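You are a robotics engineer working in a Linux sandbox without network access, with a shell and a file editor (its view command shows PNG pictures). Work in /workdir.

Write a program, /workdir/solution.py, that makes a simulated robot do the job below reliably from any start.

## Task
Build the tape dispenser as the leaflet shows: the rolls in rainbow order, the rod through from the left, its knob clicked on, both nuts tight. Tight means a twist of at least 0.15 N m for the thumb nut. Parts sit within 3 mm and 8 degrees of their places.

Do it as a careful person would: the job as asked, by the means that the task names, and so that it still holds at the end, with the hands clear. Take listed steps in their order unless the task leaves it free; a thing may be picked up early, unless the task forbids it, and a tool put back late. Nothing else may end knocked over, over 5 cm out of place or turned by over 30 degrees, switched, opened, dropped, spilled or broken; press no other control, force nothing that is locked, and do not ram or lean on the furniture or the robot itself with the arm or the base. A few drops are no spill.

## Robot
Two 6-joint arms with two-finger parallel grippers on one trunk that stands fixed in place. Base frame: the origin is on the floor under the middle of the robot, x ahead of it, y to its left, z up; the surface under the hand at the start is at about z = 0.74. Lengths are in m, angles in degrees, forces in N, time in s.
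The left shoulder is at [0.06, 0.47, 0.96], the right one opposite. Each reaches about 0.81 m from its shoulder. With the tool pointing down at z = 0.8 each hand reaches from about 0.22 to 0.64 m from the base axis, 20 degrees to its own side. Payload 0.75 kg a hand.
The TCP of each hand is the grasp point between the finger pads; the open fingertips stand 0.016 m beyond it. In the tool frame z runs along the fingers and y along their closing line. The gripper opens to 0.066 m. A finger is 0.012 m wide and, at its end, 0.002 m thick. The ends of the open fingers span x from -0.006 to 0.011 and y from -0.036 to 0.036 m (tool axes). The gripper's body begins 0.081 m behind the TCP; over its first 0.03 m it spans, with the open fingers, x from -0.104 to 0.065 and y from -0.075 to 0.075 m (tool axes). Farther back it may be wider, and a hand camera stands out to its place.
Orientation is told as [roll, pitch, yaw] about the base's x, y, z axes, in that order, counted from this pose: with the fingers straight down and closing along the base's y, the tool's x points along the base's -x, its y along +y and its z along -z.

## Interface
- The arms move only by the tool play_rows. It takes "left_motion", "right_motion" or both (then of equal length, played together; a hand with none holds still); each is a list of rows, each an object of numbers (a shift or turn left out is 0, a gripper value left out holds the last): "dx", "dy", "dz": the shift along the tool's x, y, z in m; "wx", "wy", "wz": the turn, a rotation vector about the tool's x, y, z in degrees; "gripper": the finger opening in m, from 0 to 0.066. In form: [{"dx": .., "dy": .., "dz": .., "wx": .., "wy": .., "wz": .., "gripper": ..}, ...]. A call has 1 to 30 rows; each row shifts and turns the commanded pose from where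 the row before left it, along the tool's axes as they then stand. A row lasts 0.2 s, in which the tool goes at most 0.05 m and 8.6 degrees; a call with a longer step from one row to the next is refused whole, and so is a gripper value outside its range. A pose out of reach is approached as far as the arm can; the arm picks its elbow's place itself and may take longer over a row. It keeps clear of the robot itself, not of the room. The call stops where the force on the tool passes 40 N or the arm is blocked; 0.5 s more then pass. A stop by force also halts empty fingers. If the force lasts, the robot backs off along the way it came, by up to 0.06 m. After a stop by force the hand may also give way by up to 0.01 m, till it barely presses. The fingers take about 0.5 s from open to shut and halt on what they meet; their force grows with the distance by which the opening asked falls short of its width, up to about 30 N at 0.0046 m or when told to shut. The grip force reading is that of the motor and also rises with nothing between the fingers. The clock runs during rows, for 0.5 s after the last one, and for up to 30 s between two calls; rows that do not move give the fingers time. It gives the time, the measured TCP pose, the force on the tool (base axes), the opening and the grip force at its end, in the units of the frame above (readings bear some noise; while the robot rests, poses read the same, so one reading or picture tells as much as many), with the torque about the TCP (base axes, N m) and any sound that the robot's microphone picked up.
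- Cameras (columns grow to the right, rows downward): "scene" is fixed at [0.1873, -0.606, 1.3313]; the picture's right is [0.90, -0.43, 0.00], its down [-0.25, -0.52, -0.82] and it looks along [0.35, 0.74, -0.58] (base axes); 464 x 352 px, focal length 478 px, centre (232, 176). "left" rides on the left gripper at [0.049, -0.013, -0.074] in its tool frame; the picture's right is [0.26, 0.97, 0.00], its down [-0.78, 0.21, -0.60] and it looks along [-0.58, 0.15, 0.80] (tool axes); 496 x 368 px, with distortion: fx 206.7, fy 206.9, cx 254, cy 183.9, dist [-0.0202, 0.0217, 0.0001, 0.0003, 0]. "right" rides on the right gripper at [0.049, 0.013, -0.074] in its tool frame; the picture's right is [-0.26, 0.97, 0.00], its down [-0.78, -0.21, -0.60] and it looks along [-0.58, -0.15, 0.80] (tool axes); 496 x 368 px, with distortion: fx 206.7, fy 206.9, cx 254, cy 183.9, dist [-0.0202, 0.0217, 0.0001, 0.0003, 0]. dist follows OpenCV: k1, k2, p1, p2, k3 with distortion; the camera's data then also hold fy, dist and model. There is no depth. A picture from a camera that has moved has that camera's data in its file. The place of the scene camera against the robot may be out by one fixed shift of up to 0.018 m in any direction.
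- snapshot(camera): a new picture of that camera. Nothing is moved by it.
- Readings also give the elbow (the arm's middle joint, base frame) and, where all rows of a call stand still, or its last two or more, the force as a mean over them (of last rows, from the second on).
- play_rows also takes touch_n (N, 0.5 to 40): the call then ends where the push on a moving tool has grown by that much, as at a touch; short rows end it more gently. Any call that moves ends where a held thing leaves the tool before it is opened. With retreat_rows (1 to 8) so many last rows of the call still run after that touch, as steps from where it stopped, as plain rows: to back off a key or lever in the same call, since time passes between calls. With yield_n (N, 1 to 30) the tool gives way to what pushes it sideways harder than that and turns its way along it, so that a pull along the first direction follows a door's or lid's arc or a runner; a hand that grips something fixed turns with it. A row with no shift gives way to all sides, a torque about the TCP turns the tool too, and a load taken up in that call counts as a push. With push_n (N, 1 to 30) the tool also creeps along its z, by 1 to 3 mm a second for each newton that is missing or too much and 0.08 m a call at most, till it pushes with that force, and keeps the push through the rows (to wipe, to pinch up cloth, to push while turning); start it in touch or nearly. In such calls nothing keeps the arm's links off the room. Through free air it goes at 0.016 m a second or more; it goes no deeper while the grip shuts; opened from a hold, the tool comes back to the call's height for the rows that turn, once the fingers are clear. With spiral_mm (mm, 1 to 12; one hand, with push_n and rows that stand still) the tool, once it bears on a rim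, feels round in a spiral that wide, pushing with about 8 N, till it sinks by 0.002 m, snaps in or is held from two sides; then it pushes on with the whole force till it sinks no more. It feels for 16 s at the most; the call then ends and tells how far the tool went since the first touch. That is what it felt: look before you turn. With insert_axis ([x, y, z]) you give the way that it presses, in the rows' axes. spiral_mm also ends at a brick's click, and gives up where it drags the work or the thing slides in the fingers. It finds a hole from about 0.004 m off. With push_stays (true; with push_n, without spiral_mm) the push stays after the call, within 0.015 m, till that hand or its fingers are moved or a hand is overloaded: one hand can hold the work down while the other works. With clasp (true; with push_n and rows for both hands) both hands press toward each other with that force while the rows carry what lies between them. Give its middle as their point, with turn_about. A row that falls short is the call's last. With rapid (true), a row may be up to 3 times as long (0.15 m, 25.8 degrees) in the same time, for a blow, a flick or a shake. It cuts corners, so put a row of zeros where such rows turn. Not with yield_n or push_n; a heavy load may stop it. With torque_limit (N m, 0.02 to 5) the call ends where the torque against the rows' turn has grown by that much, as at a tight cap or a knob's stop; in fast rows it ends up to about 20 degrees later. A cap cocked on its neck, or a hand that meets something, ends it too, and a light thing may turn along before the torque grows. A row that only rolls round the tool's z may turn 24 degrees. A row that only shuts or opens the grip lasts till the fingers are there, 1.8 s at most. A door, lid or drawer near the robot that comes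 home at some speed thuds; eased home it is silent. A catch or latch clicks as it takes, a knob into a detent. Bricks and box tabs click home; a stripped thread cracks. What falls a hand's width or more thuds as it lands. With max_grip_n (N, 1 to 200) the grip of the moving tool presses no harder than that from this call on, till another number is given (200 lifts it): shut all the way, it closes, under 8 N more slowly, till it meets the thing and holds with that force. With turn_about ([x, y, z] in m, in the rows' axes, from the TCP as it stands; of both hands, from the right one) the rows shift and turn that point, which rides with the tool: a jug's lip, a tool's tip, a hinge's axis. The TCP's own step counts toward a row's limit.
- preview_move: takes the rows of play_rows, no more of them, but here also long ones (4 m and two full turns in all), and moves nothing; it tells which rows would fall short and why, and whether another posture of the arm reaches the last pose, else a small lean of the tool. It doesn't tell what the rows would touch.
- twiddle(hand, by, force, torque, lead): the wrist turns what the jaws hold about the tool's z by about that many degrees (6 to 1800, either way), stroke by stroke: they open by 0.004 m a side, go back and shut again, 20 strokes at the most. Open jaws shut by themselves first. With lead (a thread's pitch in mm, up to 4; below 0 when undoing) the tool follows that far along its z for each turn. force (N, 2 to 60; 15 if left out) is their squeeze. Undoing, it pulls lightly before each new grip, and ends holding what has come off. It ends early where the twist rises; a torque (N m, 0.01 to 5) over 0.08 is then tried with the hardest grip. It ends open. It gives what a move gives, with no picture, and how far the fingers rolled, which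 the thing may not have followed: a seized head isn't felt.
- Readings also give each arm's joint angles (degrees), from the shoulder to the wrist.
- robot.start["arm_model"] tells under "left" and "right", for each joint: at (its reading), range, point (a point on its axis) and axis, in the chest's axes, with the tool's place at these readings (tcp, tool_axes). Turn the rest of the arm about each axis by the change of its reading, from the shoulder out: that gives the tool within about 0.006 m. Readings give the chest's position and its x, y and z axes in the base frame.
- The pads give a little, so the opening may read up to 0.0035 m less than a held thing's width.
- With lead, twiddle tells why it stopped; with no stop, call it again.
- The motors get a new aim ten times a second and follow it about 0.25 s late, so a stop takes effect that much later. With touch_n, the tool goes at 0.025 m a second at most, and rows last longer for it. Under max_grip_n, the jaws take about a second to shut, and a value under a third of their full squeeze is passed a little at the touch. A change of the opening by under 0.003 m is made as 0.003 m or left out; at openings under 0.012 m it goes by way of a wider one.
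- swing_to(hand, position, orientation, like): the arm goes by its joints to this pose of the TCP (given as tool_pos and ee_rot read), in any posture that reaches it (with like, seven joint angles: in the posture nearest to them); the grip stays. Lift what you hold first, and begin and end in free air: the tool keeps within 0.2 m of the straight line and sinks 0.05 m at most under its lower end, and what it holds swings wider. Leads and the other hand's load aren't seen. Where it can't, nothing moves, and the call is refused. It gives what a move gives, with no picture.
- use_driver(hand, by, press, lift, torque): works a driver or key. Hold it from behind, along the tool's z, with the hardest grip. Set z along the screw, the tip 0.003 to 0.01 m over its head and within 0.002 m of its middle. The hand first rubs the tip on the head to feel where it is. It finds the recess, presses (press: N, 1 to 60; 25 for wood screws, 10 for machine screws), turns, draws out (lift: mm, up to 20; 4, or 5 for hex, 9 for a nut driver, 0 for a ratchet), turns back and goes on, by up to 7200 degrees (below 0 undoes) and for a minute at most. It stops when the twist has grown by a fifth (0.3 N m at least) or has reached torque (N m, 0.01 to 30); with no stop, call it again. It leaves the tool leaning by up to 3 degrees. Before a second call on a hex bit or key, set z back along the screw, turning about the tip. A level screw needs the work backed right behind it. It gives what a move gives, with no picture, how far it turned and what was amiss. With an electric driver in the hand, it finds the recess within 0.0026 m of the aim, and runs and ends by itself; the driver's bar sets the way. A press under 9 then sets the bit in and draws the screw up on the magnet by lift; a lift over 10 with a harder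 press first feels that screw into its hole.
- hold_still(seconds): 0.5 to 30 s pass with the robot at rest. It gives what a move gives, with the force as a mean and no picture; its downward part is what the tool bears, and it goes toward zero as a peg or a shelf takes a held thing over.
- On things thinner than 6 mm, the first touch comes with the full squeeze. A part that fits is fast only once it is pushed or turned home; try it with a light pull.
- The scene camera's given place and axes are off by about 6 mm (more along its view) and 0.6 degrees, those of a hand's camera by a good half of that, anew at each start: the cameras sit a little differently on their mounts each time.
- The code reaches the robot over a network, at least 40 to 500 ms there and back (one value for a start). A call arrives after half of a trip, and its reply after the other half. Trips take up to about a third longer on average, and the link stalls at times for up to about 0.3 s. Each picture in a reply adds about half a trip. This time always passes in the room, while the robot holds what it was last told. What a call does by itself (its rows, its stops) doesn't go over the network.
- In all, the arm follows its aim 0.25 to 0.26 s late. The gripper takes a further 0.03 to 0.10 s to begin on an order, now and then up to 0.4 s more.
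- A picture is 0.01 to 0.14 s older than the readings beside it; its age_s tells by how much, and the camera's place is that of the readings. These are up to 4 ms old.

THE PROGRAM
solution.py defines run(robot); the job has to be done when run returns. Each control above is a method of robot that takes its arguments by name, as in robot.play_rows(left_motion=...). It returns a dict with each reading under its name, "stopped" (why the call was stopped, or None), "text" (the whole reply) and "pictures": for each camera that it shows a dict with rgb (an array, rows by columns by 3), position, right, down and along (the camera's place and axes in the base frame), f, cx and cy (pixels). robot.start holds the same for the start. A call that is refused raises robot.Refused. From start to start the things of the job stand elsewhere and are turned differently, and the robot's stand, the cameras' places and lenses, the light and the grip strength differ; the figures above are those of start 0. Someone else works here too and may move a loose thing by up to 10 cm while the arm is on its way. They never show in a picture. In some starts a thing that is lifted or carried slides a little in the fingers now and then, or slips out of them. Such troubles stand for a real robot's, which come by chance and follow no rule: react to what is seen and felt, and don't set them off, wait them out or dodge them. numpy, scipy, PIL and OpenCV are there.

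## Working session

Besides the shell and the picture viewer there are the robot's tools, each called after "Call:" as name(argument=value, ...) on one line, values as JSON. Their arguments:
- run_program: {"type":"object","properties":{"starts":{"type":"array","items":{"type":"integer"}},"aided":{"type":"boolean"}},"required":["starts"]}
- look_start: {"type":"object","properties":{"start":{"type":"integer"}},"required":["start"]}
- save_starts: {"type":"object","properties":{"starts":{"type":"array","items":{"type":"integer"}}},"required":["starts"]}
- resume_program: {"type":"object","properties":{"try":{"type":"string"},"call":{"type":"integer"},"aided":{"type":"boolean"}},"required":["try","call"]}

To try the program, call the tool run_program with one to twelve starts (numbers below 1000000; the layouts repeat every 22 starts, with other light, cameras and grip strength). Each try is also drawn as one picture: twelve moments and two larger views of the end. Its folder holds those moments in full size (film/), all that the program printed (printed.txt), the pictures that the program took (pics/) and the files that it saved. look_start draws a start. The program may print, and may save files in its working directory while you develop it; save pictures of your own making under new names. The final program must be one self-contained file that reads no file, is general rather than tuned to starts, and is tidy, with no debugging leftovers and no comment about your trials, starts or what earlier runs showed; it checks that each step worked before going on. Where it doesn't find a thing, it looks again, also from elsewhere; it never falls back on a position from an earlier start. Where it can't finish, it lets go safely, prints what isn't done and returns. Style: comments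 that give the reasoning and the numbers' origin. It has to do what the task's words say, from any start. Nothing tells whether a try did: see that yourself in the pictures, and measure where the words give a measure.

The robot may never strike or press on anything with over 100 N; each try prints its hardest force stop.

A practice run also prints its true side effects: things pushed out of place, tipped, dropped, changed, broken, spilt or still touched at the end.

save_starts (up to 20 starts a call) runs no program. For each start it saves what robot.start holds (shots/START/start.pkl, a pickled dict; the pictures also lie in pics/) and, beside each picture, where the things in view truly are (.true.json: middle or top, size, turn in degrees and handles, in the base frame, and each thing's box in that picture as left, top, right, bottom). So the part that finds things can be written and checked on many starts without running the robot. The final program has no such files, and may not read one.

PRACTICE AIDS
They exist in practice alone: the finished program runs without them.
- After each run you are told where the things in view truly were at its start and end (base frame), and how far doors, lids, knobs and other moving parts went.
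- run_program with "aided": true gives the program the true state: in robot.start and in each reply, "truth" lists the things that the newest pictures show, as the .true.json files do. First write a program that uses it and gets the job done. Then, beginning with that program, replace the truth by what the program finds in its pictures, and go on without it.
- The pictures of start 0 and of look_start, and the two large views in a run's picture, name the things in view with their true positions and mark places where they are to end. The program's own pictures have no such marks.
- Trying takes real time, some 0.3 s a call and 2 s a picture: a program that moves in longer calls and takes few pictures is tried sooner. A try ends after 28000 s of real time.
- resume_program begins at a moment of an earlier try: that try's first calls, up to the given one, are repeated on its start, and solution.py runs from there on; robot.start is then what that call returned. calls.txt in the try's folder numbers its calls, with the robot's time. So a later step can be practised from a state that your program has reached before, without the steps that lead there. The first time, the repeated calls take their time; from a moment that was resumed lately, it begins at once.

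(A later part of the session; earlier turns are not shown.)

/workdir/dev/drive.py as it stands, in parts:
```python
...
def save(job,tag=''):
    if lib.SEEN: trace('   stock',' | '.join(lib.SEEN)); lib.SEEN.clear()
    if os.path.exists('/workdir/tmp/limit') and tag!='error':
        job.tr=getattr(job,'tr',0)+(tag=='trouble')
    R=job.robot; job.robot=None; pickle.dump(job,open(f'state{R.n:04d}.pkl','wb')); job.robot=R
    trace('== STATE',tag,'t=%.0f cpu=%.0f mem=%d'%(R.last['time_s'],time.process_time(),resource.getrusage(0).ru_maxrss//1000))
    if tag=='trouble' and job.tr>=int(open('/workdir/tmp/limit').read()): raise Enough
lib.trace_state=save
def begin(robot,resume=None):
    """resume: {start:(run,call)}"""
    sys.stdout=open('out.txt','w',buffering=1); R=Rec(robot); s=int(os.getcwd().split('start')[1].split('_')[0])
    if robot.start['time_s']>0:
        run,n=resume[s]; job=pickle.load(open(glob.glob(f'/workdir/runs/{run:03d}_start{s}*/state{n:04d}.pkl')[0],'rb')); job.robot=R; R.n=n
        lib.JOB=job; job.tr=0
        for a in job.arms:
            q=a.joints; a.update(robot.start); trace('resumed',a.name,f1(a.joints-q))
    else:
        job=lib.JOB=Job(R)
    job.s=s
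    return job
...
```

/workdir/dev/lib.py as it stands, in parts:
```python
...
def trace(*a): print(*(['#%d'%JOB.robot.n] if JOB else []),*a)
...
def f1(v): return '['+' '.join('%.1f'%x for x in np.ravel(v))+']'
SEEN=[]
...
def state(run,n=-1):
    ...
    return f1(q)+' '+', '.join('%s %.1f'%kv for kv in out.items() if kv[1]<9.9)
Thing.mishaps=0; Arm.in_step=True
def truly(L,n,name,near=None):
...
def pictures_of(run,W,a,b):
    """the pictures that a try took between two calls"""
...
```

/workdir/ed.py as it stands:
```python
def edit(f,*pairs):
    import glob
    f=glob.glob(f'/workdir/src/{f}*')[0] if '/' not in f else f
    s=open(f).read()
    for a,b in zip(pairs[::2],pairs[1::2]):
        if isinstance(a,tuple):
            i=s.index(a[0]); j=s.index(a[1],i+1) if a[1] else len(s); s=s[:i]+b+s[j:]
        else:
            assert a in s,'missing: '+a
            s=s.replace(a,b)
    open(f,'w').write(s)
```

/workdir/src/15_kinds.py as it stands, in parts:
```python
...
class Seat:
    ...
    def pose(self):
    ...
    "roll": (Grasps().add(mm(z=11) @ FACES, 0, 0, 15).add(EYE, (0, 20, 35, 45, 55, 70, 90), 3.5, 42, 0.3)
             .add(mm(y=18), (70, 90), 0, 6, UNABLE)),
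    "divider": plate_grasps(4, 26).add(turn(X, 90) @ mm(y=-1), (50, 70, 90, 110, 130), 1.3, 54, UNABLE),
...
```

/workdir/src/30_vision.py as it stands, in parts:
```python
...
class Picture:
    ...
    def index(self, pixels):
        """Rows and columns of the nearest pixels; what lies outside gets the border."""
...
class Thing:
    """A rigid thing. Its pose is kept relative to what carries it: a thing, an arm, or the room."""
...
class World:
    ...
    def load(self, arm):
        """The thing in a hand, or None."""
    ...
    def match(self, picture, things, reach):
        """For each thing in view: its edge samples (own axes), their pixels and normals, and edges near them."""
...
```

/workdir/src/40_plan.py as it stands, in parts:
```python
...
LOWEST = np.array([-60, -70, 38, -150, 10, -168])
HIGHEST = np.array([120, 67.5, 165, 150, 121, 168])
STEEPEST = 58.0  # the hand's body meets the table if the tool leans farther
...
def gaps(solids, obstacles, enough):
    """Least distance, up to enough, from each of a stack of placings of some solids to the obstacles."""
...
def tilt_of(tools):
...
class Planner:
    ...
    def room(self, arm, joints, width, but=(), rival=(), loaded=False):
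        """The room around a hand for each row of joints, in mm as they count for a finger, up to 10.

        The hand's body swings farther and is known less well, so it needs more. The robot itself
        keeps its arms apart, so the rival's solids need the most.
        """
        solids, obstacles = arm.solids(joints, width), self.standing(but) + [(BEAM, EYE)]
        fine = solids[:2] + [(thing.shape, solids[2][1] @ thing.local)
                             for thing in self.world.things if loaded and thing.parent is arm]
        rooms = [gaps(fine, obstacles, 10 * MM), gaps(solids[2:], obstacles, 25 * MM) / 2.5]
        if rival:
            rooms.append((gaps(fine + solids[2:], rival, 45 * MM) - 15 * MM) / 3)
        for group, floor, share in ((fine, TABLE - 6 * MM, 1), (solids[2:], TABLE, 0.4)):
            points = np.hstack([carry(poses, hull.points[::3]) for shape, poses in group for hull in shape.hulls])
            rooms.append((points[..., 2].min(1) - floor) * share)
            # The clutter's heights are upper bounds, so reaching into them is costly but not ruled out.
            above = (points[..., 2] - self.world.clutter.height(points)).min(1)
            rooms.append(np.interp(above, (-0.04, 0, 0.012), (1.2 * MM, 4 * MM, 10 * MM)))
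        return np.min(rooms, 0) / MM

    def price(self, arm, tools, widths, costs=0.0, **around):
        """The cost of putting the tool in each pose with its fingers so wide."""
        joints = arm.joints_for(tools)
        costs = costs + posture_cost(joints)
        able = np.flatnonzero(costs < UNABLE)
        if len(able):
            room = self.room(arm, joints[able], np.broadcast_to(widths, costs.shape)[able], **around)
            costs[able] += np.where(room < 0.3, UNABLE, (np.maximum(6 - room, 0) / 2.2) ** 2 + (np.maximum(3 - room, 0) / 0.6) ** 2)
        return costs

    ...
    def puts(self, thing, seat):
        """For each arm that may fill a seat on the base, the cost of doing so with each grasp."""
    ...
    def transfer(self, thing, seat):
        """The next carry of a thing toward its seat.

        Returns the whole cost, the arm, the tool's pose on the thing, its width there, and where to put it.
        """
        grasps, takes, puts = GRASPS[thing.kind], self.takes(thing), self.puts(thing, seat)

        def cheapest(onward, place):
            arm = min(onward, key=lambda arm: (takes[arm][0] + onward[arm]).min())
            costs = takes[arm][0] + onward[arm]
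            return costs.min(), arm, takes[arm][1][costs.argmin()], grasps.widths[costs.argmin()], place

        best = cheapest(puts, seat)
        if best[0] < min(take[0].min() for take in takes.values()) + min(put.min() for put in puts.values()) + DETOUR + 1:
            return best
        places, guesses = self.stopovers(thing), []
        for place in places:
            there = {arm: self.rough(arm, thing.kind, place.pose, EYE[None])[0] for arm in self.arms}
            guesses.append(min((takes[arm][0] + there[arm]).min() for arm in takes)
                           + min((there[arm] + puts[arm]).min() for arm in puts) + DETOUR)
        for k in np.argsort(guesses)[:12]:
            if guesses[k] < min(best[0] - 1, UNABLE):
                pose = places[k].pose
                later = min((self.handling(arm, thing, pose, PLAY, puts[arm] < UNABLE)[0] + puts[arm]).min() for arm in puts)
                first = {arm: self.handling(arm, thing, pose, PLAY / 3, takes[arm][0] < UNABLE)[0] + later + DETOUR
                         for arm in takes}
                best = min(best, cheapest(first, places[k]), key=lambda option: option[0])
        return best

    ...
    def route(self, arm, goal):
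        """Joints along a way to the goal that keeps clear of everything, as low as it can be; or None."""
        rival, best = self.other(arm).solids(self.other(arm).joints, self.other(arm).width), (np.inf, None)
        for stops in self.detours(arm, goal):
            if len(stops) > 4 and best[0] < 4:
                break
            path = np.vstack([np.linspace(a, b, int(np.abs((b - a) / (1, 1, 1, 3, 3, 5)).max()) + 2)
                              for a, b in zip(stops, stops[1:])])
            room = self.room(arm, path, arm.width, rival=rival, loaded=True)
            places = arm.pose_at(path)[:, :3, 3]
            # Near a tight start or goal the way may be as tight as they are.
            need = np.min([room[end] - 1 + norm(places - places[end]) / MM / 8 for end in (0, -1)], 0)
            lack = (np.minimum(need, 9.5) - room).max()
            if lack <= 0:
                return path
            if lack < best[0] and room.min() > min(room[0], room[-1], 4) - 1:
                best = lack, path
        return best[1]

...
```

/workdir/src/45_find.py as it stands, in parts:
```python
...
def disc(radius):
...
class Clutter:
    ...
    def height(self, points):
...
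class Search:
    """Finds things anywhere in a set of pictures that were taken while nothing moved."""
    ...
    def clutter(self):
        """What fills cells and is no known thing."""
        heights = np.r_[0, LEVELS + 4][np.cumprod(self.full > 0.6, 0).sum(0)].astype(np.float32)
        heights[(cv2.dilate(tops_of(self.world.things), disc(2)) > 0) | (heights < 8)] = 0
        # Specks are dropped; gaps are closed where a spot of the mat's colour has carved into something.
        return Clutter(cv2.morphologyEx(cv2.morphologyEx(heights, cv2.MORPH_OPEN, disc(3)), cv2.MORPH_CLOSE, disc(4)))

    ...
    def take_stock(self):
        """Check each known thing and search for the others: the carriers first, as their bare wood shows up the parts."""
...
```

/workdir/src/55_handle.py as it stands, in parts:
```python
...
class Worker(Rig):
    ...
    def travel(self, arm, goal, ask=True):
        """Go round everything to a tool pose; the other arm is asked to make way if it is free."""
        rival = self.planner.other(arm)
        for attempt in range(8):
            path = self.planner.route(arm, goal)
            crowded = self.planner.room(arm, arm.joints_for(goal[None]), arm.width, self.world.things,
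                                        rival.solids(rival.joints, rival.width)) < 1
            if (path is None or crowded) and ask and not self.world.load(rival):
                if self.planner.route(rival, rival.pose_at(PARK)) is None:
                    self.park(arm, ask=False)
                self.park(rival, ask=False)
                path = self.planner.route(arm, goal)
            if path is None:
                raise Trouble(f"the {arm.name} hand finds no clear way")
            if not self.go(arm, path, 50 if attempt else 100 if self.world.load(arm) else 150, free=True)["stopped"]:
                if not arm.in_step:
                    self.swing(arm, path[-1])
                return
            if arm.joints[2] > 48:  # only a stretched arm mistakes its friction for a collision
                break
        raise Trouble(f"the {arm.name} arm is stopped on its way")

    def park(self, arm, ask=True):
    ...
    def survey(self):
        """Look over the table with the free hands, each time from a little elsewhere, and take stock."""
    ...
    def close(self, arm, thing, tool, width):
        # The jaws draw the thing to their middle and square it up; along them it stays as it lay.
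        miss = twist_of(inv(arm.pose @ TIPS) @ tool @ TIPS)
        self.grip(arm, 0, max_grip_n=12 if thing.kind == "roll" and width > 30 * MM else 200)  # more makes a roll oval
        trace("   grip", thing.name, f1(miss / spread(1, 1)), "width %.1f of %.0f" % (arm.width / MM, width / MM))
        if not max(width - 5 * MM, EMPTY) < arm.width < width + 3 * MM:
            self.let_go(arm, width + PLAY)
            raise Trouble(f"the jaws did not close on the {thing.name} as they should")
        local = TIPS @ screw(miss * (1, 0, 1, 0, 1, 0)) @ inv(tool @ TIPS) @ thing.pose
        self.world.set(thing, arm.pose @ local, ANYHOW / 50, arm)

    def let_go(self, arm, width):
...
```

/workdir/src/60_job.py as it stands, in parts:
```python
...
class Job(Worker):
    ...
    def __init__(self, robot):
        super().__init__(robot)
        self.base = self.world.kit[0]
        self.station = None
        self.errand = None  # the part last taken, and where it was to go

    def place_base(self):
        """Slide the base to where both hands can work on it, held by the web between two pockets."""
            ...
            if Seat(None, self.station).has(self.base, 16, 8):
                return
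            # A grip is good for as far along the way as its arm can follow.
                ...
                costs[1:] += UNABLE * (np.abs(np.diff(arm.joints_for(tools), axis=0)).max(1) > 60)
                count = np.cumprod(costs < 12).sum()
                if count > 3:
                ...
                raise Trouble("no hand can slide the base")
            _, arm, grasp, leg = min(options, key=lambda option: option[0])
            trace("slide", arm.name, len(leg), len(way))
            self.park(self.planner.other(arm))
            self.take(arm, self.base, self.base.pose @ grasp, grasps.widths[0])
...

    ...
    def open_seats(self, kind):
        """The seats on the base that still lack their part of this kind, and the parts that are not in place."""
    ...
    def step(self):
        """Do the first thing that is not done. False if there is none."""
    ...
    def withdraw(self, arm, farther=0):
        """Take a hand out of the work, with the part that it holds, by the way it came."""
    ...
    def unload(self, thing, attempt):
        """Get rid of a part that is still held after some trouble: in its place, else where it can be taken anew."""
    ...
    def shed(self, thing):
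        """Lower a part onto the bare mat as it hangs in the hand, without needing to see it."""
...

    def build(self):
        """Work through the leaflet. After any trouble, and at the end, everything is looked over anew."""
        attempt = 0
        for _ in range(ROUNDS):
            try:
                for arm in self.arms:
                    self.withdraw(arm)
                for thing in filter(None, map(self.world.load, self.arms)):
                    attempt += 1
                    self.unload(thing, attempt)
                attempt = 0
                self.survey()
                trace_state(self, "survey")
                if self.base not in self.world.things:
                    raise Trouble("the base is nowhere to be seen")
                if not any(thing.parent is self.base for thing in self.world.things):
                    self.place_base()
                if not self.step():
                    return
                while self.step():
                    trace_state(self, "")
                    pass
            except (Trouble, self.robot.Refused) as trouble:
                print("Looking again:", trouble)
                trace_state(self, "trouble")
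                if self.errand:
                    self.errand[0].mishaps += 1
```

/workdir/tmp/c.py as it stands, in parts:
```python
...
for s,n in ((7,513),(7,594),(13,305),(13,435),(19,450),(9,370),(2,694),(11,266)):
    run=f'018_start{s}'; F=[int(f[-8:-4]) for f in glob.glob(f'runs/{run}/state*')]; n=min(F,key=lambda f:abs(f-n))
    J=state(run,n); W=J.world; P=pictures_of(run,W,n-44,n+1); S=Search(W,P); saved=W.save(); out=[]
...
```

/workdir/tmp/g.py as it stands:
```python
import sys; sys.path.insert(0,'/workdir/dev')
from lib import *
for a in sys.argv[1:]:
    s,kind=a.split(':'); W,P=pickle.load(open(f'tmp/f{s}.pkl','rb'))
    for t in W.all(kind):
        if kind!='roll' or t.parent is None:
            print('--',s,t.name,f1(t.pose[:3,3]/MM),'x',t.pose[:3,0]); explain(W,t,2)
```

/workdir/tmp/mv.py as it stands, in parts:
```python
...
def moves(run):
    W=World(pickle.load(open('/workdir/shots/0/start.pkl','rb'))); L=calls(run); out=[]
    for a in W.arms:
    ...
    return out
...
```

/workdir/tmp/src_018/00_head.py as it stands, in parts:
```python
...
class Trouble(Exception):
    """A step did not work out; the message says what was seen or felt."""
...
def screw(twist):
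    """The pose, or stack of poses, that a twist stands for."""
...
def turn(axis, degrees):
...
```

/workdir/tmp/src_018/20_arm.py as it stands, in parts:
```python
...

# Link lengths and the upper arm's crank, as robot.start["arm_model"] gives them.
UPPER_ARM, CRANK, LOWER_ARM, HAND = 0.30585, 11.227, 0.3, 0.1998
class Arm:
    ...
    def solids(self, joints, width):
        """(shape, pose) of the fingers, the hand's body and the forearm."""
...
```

View /workdir/tmp/a.png

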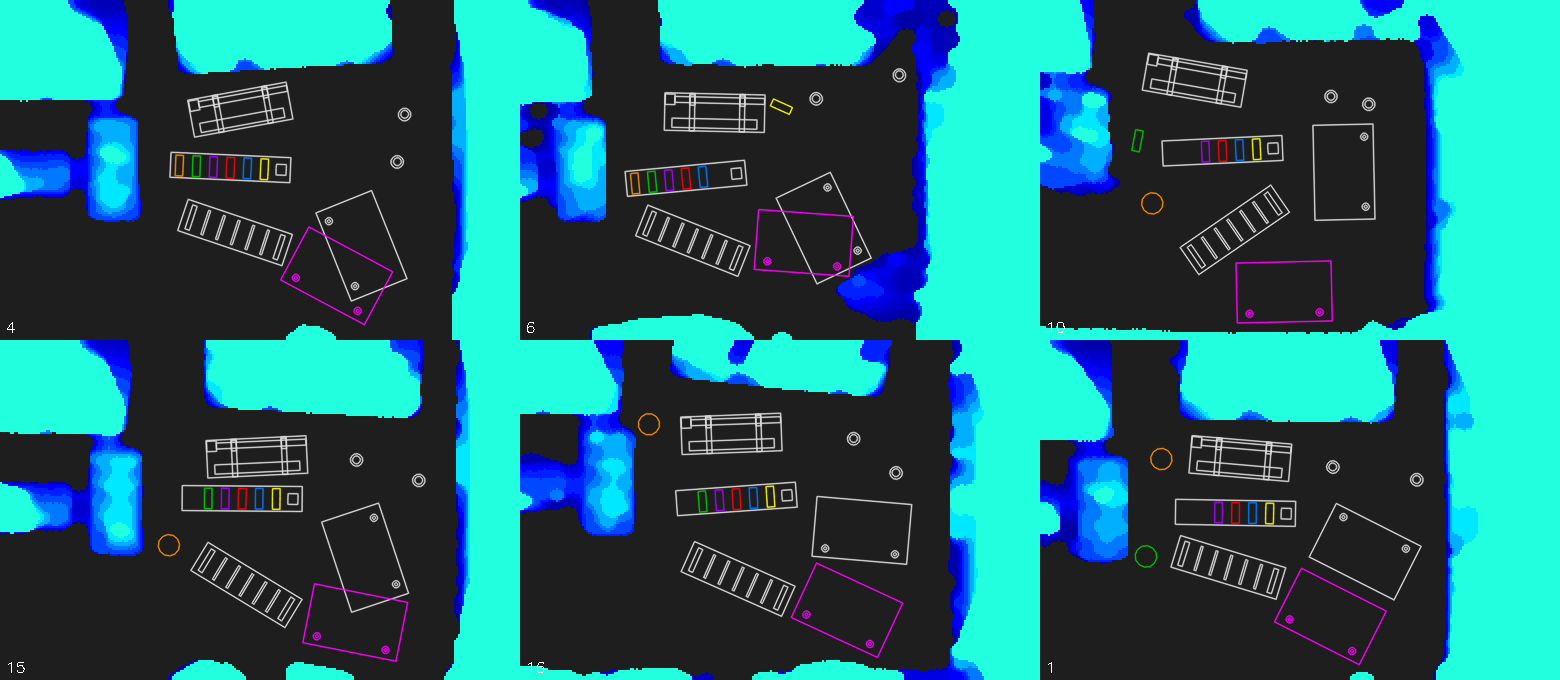

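```bash
cd /workdir && python - <<'EOF'
import pickle
s=pickle.load(open('shots/0/start.pkl','rb')); print(s['arm_model']['left']['range'])
import sys; sys.path.insert(0,'/workdir')
from ed import edit
edit('15','''             .add(mm(y=18), (70, 90), 0, 6, UNABLE)),''','''             .add(mm(2, 18), (40, 50, 70, 90), 0, 6, UNABLE).add(mm(z=12) @ FACES @ turn(X, 13), (-15, 0, 15), 0, 18, 3)),''')
edit('40',
'''        """The room around a hand for each row of joints, in mm as they count for a finger, up to 10.
''','''        """The room around a hand for each row of joints, in mm as they count for a finger, up to 10: to known things, and to clutter.
''',
'''        rooms = [gaps(fine, obstacles, 10 * MM), gaps(solids[2:], obstacles, 25 * MM) / 2.5]
''','''        rooms, heights = [gaps(fine, obstacles, 10 * MM), gaps(solids[2:], obstacles, 25 * MM) / 2.5], []
''',
("            # The clutter's heights are upper","    def price"),'''            heights.append((points[..., 2] - self.world.clutter.height(points)).min(1))
        # The clutter's heights are upper bounds, so reaching into them is costly but not ruled out.
        return np.array([np.min(rooms, 0) / MM, np.interp(np.min(heights, 0) / MM, (-40, 0, 12), (1.2, 4, 10))])

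''',
('            room = self.room(arm, joints[able]','        return costs'),'''            room, over = self.room(arm, joints[able], np.broadcast_to(widths, costs.shape)[able], **around)
            costs[able] += UNABLE * (room < 0.3) + (np.maximum(6 - room, 0) / 2.2) ** 2 + (np.maximum(7 - over, 0) / 1.5) ** 2
''',
'rival=rival, loaded=True)\n','rival=rival, loaded=True).min(0)\n',
'''        for k in np.argsort(guesses)[:12]:
''','''        order = np.argsort(guesses)
        for k in [k for k in order if places[k].carrier][:8] + [k for k in order if not places[k].carrier][:12]:
''')
edit('55','rival.solids(rival.joints, rival.width)) < 1','rival.solids(rival.joints, rival.width)).min() < 1',
'''        self.world.set(thing, arm.pose @ local, ANYHOW / 50, arm)
''','''        if abs(local[1, 0]) > 0.9:
            local = TIPS @ screw(np.r_[0, 0, 0, np.cross(local[:3, 0] / local[1, 0], Y)]) @ inv(TIPS) @ local
        self.world.set(thing, arm.pose @ local, ANYHOW / 50, arm)
''')
edit('45','''disc(2)) > 0) | (heights < 8)] = 0
''','''disc(2)) > 0) | (heights < 8)] = 0
        heights[GRID[..., 0] < (BEAM_X + 25) * MM] = 0  # the beam hides this strip
''')
edit('60','np.cumprod(costs < 12)','np.cumprod(costs < 16)')
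EOF
python tmp/g.py 6:roll | cut -c1-170;  (python tmp/d.py 0 1 4 6 10 > tmp/d2a.txt 2>&1 & python tmp/d.py 11 12 15 16 18 > tmp/d2b.txt 2>&1; wait; cat tmp/d2a.txt tmp/d2b.txt)
```

```text
[[-175.0, 175.0], [-104.0, 70.0], [0.0, 0.0], [2.0, 178.0], [-175.0, 175.0], [-105.0, 126.0], [-175.0, 175.0]]
-- 6 yellow roll [625.6 -3.9 761.3] x [-0.91  0.41  0.00]
l grasp 19 w6 tilt 52 cost 4.5/4.5 [42.0 66.8 46.6 -7.9 14.4 34.9] bar 6.3
l grasp 18 w6 tilt 52 cost 1012.0/4.5 [42.2 66.5 48.0 -9.4 13.4 -143.5] base 7.8, roll rack 0.1, rest 9.0, knob 2.0, bar 6.9, table -0.0
r grasp 25 w18 tilt 48 cost 2.3/2.3 [37.0 63.5 51.8 25.7 20.3 -42.6] 
r grasp 29 w18 tilt 49 cost 2.6/2.6 [37.2 63.7 50.8 26.0 20.4 -49.4] 
0 [285.9 145.9 -93.1] 14 rol:l1 l0 l0 l0 l1 l1 div:l0 l0 l0 l0 l0 end:l0 l0 rod:l2 kno:r11 bar:l0 nut:r9>M>l0 r1 10+3s 224
1 [285.6 -61.5 243.2] 30 rol:l2 l0 l1 l1 l8>R>l1 l10>R>l1 div:l5 l3 l2 l1 l1 end:r7>B>r1 l0 rod:l2 kno:r8 bar:l3 nut:r1 r0 9+5s 224
4 [287.3 -154.0 -118.1] 43 rol:r2 l3 r4 l2 l9>R>r2 l7 div:l13 l6 l4 r2 r1 end:l2 r0 rod:l3 kno:r6 bar:l6 nut:r0 r0 8+4s 224
6 [352.8 -48.3 -94.5] 40 rol:l2 l3 l0 l1 l1 l12>R>l1 div:r7 l5 l3 l2 l1 end:r6>B>r1 l0 rod:l2 kno:l11>M>r1 bar:l3 nut:r4 r3 8+4s 253
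10 [254.6 31.0 -88.8] 54 rol:l0 l0 l1 l1 l0 l7 div:l0 l0 l0 l0 l0 end:r1 l0 rod:l9 kno:l14>M>r1 bar:l22>M>r8 nut:r4 r2 9+6s 253
11 [276.9 -44.7 -89.6] 31 rol:l1 l3 r1 r2 r1 l11>M>l4 div:r2 l2 r1 l1 l0 end:r0 l0 rod:r12>M>l1 kno:r5 bar:r5 nut:r0 r0 11+6s 172
12 [282.3 -56.5 -82.5] 37 rol:l1 l5 l2 l2 l1 l6 div:r3 r2 l2 l1 l0 end:r1 l0 rod:l3 kno:r9 bar:l11>M>l0 nut:r1 r0 10+6s 179
15 [273.6 -191.2 -101.6] 75 rol:l7 l7>B>r0 r2 l3 r3 l10>R>r2 div:r11>B>r5 r11>B>r5 r2 r0 r0 end:l8 r0 rod:l3 kno:r7 bar:l12>M>r1 nut:r0 r0 9+7s 179
16 [298.1 -134.8 -114.9] 61 rol:l4 r3 r5 l6>B>r0 l1 l11>R>l2 div:l14>B>r5 l7 l5 l4 r1 end:l1 r0 rod:l4 kno:r13 bar:l10 nut:r1 r0 9+8s 179
18 [269.4 43.8 -84.0] 19 rol:l0 l1 l1 l0 l5 l6 div:l0 l0 l0 l0 l0 end:l1 l0 rod:l2 kno:r9 bar:l5 nut:r1 r1 8+2s 179
```

```bash
cd /workdir && python - <<'EOF'
import sys; sys.path.insert(0,'/workdir')
from ed import edit
edit('40','120, 67.5,','120, 68.3,',
'''key=lambda option: option[0])
        return best
''','''key=lambda option: option[0])
        return best if best[0] < UNABLE else cheapest(dict.fromkeys(self.arms, min(put.min() for put in puts.values())), None)
''',
'''its width there, and where to put it.
''','''its width there, and where to put it.
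        That is None if the thing can be taken but not set down squarely.
''')
edit('/workdir/dev/lib.py','Thing.mishaps=0;','Thing.mishaps=0; Thing.fast=False;')
EOF
cat > tmp/c2.py <<'EOF'
import sys,re; sys.path.insert(0,'/workdir/dev')
import lib
from lib import *
lib.trace=lambda *a:0
for a in sys.argv[1:]:
    s,n=map(int,a.split(':'))
    run=f'018_start{s}'; F=sorted(int(f[-8:-4]) for f in glob.glob(f'runs/{run}/state*')); n=min(F,key=lambda f:abs(f-n))
    J=state(run,F[F.index(n)-1]); W=J.world; P=pictures_of(run,W,F[F.index(n)-1],n+1); t=time.time(); lib.SEEN.clear(); Search(W,P).take_stock()
    print(run,n,len(P),'%.0fs'%(time.time()-t),'missing',[t.name for t in W.kit if t not in W.things],'open',{k:len(J.open_seats(k)[0]) for k in ORDER[:4]})
    for t in W.things:
        if t.parent is None and t.kind in PLATES+['roll']:
            print('  loose',t.name,f1((inv(J.base.pose)@t.pose)[:3,3]/MM),'x',t.pose[:3,0]); 
            seats=J.open_seats(t.kind)[0]
            if seats: c,arm,tool,w,place=J.planner.transfer(t,seats[0]); print('    ',arm.name,'%.1f w%.0f tilt %.0f'%(c,w/MM,tilt_of(tool)),place and (place.carrier.name if place.carrier else 'mat'))
EOF
python tmp/c2.py 7:513 7:594 13:305 13:435 > tmp/o1.txt 2>&1 & python tmp/c2.py 19:450 9:370 2:694 11:266 > tmp/o2.txt 2>&1; wait; cat tmp/o1.txt tmp/o2.txt
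```

```text
018_start7 513 20 29s missing ['divider'] open {'roll': 0, 'divider': 1, 'end plate': 2, 'rod': 1}
018_start7 594 21 22s missing [] open {'roll': 0, 'divider': 1, 'end plate': 2, 'rod': 1}
  loose divider [-30.5 78.1 11.0] x [-0.36  0.06 -0.93]
     right 15.2 w23 tilt 21 mat
018_start13 305 20 8s missing [] open {'roll': 0, 'divider': 4, 'end plate': 2, 'rod': 1}
  loose divider [-381.3 255.6 36.0] x [ 0.43 -0.90  0.02]
     left 10.8 w4 tilt 47 base
018_start13 435 21 6s missing [] open {'roll': 0, 'divider': 1, 'end plate': 2, 'rod': 1}
  loose divider [24.5 77.7 18.2] x [-0.00 -0.00 -1.00]
     left 16.6 w20 tilt 20 mat
018_start19 451 21 9s missing [] open {'roll': 0, 'divider': 4, 'end plate': 2, 'rod': 1}
018_start9 372 21 10s missing [] open {'roll': 0, 'divider': 5, 'end plate': 2, 'rod': 1}
018_start2 694 21 9s missing [] open {'roll': 0, 'divider': 0, 'end plate': 0, 'rod': 1}
018_start11 266 21 5s missing [] open {'roll': 2, 'divider': 5, 'end plate': 2, 'rod': 1}
  loose orange roll [-181.3 352.0 8.1] x [-0.01  0.00 -1.00]
     left 9.2 w42 tilt 44 base
```

```bash
cd /workdir && free -m && python - <<'EOF'
import sys; sys.path.insert(0,'/workdir')
from ed import edit
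edit('60',('    def build',None),'''    def build(self):
        """Work through the leaflet. After any trouble, and at the end, everything is looked over anew."""
        attempt = 0
        for _ in range(ROUNDS):
            try:
                for arm in self.arms:
                    self.withdraw(arm)
                for thing in filter(None, map(self.world.load, self.arms)):
                    attempt += 1
                    self.unload(thing, attempt)
                attempt = 0
                self.survey()
                trace_state(self, "survey")
                if self.base not in self.world.things:
                    raise Trouble("the base is nowhere to be seen")
                if not any(thing.parent is self.base for thing in self.world.things):
                    self.place_base()
                if not self.step():
                    return
                for _ in KIT * 2:
                    trace_state(self, "")
                    if not self.step():
                        break
            except self.troubles as trouble:
                print("Looking again:", trouble)
                trace_trouble(self, trouble)
                if self.errand:
                    self.errand[0].mishaps += 1

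    def leave(self):
        """Put down what is still held, take the hands away, and tell what is not done."""
        for arm in self.arms:
            with suppress(*self.troubles):
                self.withdraw(arm)
                if self.world.load(arm):
                    self.shed(self.world.load(arm))
                self.park(arm)
        undone = [f"{len(seats)} x {kind} not in place" for kind in ORDER for seats in self.open_seats(kind)[:1] if seats]
        undone += ["a nut not tight" for thing in self.world.kit if thing.kind == "nut" and not thing.fast]
        print("Not done: " + ", ".join(undone) if undone else "The dispenser is built.")


def run(robot):
    job = Job(robot)
    job.build()
    job.leave()
''','''        self.errand = None  # the part last taken, and where it was to go
''','''        self.errand = None  # the part last taken, and where it was to go
        self.troubles = Trouble, robot.Refused, ValueError, IndexError  # the last two where a fit is left without data
''')
edit('/workdir/dev/drive.py','lib.trace_state=save\n','''lib.trace_state=save
def trouble(job,t):
    if not isinstance(t,Trouble): traceback.print_exc(-3,file=sys.stdout)
    save(job,'trouble')
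lib.trace_trouble=trouble
''','R=job.robot; job.robot=None; pickle.dump(job,open(f\'state{R.n:04d}.pkl\',\'wb\')); job.robot=R','R=job.robot; T=job.troubles; job.robot=job.troubles=None; pickle.dump(job,open(f\'state{R.n:04d}.pkl\',\'wb\')); job.robot=R; job.troubles=T',
'lib.JOB=job; job.tr=0','lib.JOB=job; job.tr=0; job.troubles=Trouble,robot.Refused,ValueError,IndexError')
EOF
cat > build.py <<'EOF'
"""src/*.py -> one file without the trace lines"""
import glob,re,sys
parts=[open(f).read().rstrip('\n') for f in sorted(glob.glob('/workdir/src/*.py'))]
s='\n\n\n'.join(parts)+'\n'
s=''.join(l for l in s.splitlines(True) if not re.match(r'\s*trace(_\w+)?\(',l))
out=sys.argv[1] if len(sys.argv)>1 else '/workdir/solution.py'
compile(s,out,'exec'); open(out,'w').write(s); print(out,len(s.splitlines()),'lines; longest',max(map(len,s.splitlines())))
EOF
cat > dev/loader.py <<'EOF'
import sys; sys.path.insert(0,'/workdir/dev')
from drive import *
@guard
def run(robot):
    job=begin(robot)
    job.build(); job.leave(); save(job,'done')
EOF
python build.py tmp/final.py && grep -n "trace\|f1(\|tw(" tmp/final.py; python -m pyflakes tmp/final.py 2>&1 | head; cp dev/loader.py solution.py; echo 5 > tmp/limit
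```

```text
               total        used        free      shared  buff/cache   available
Mem:            3984         363        3239          13         618        3621
Swap:              0           0           0
tmp/final.py 2335 lines; longest 140
90:    trace = np.einsum("...ij,...ij->...", a[..., :3, :3], b[..., :3, :3])
91:    return np.degrees(np.arccos(np.clip((trace - 1) / 2, -1, 1)))
python3.13: No module named pyflakes
```

```bash
cd /workdir && python - <<'EOF'
import sys; sys.path.insert(0,'/workdir')
from ed import edit
edit('60','if thing and (thing is self.base or thing.fast):','if thing is self.base:')
EOF
```

```text
(no output)
```

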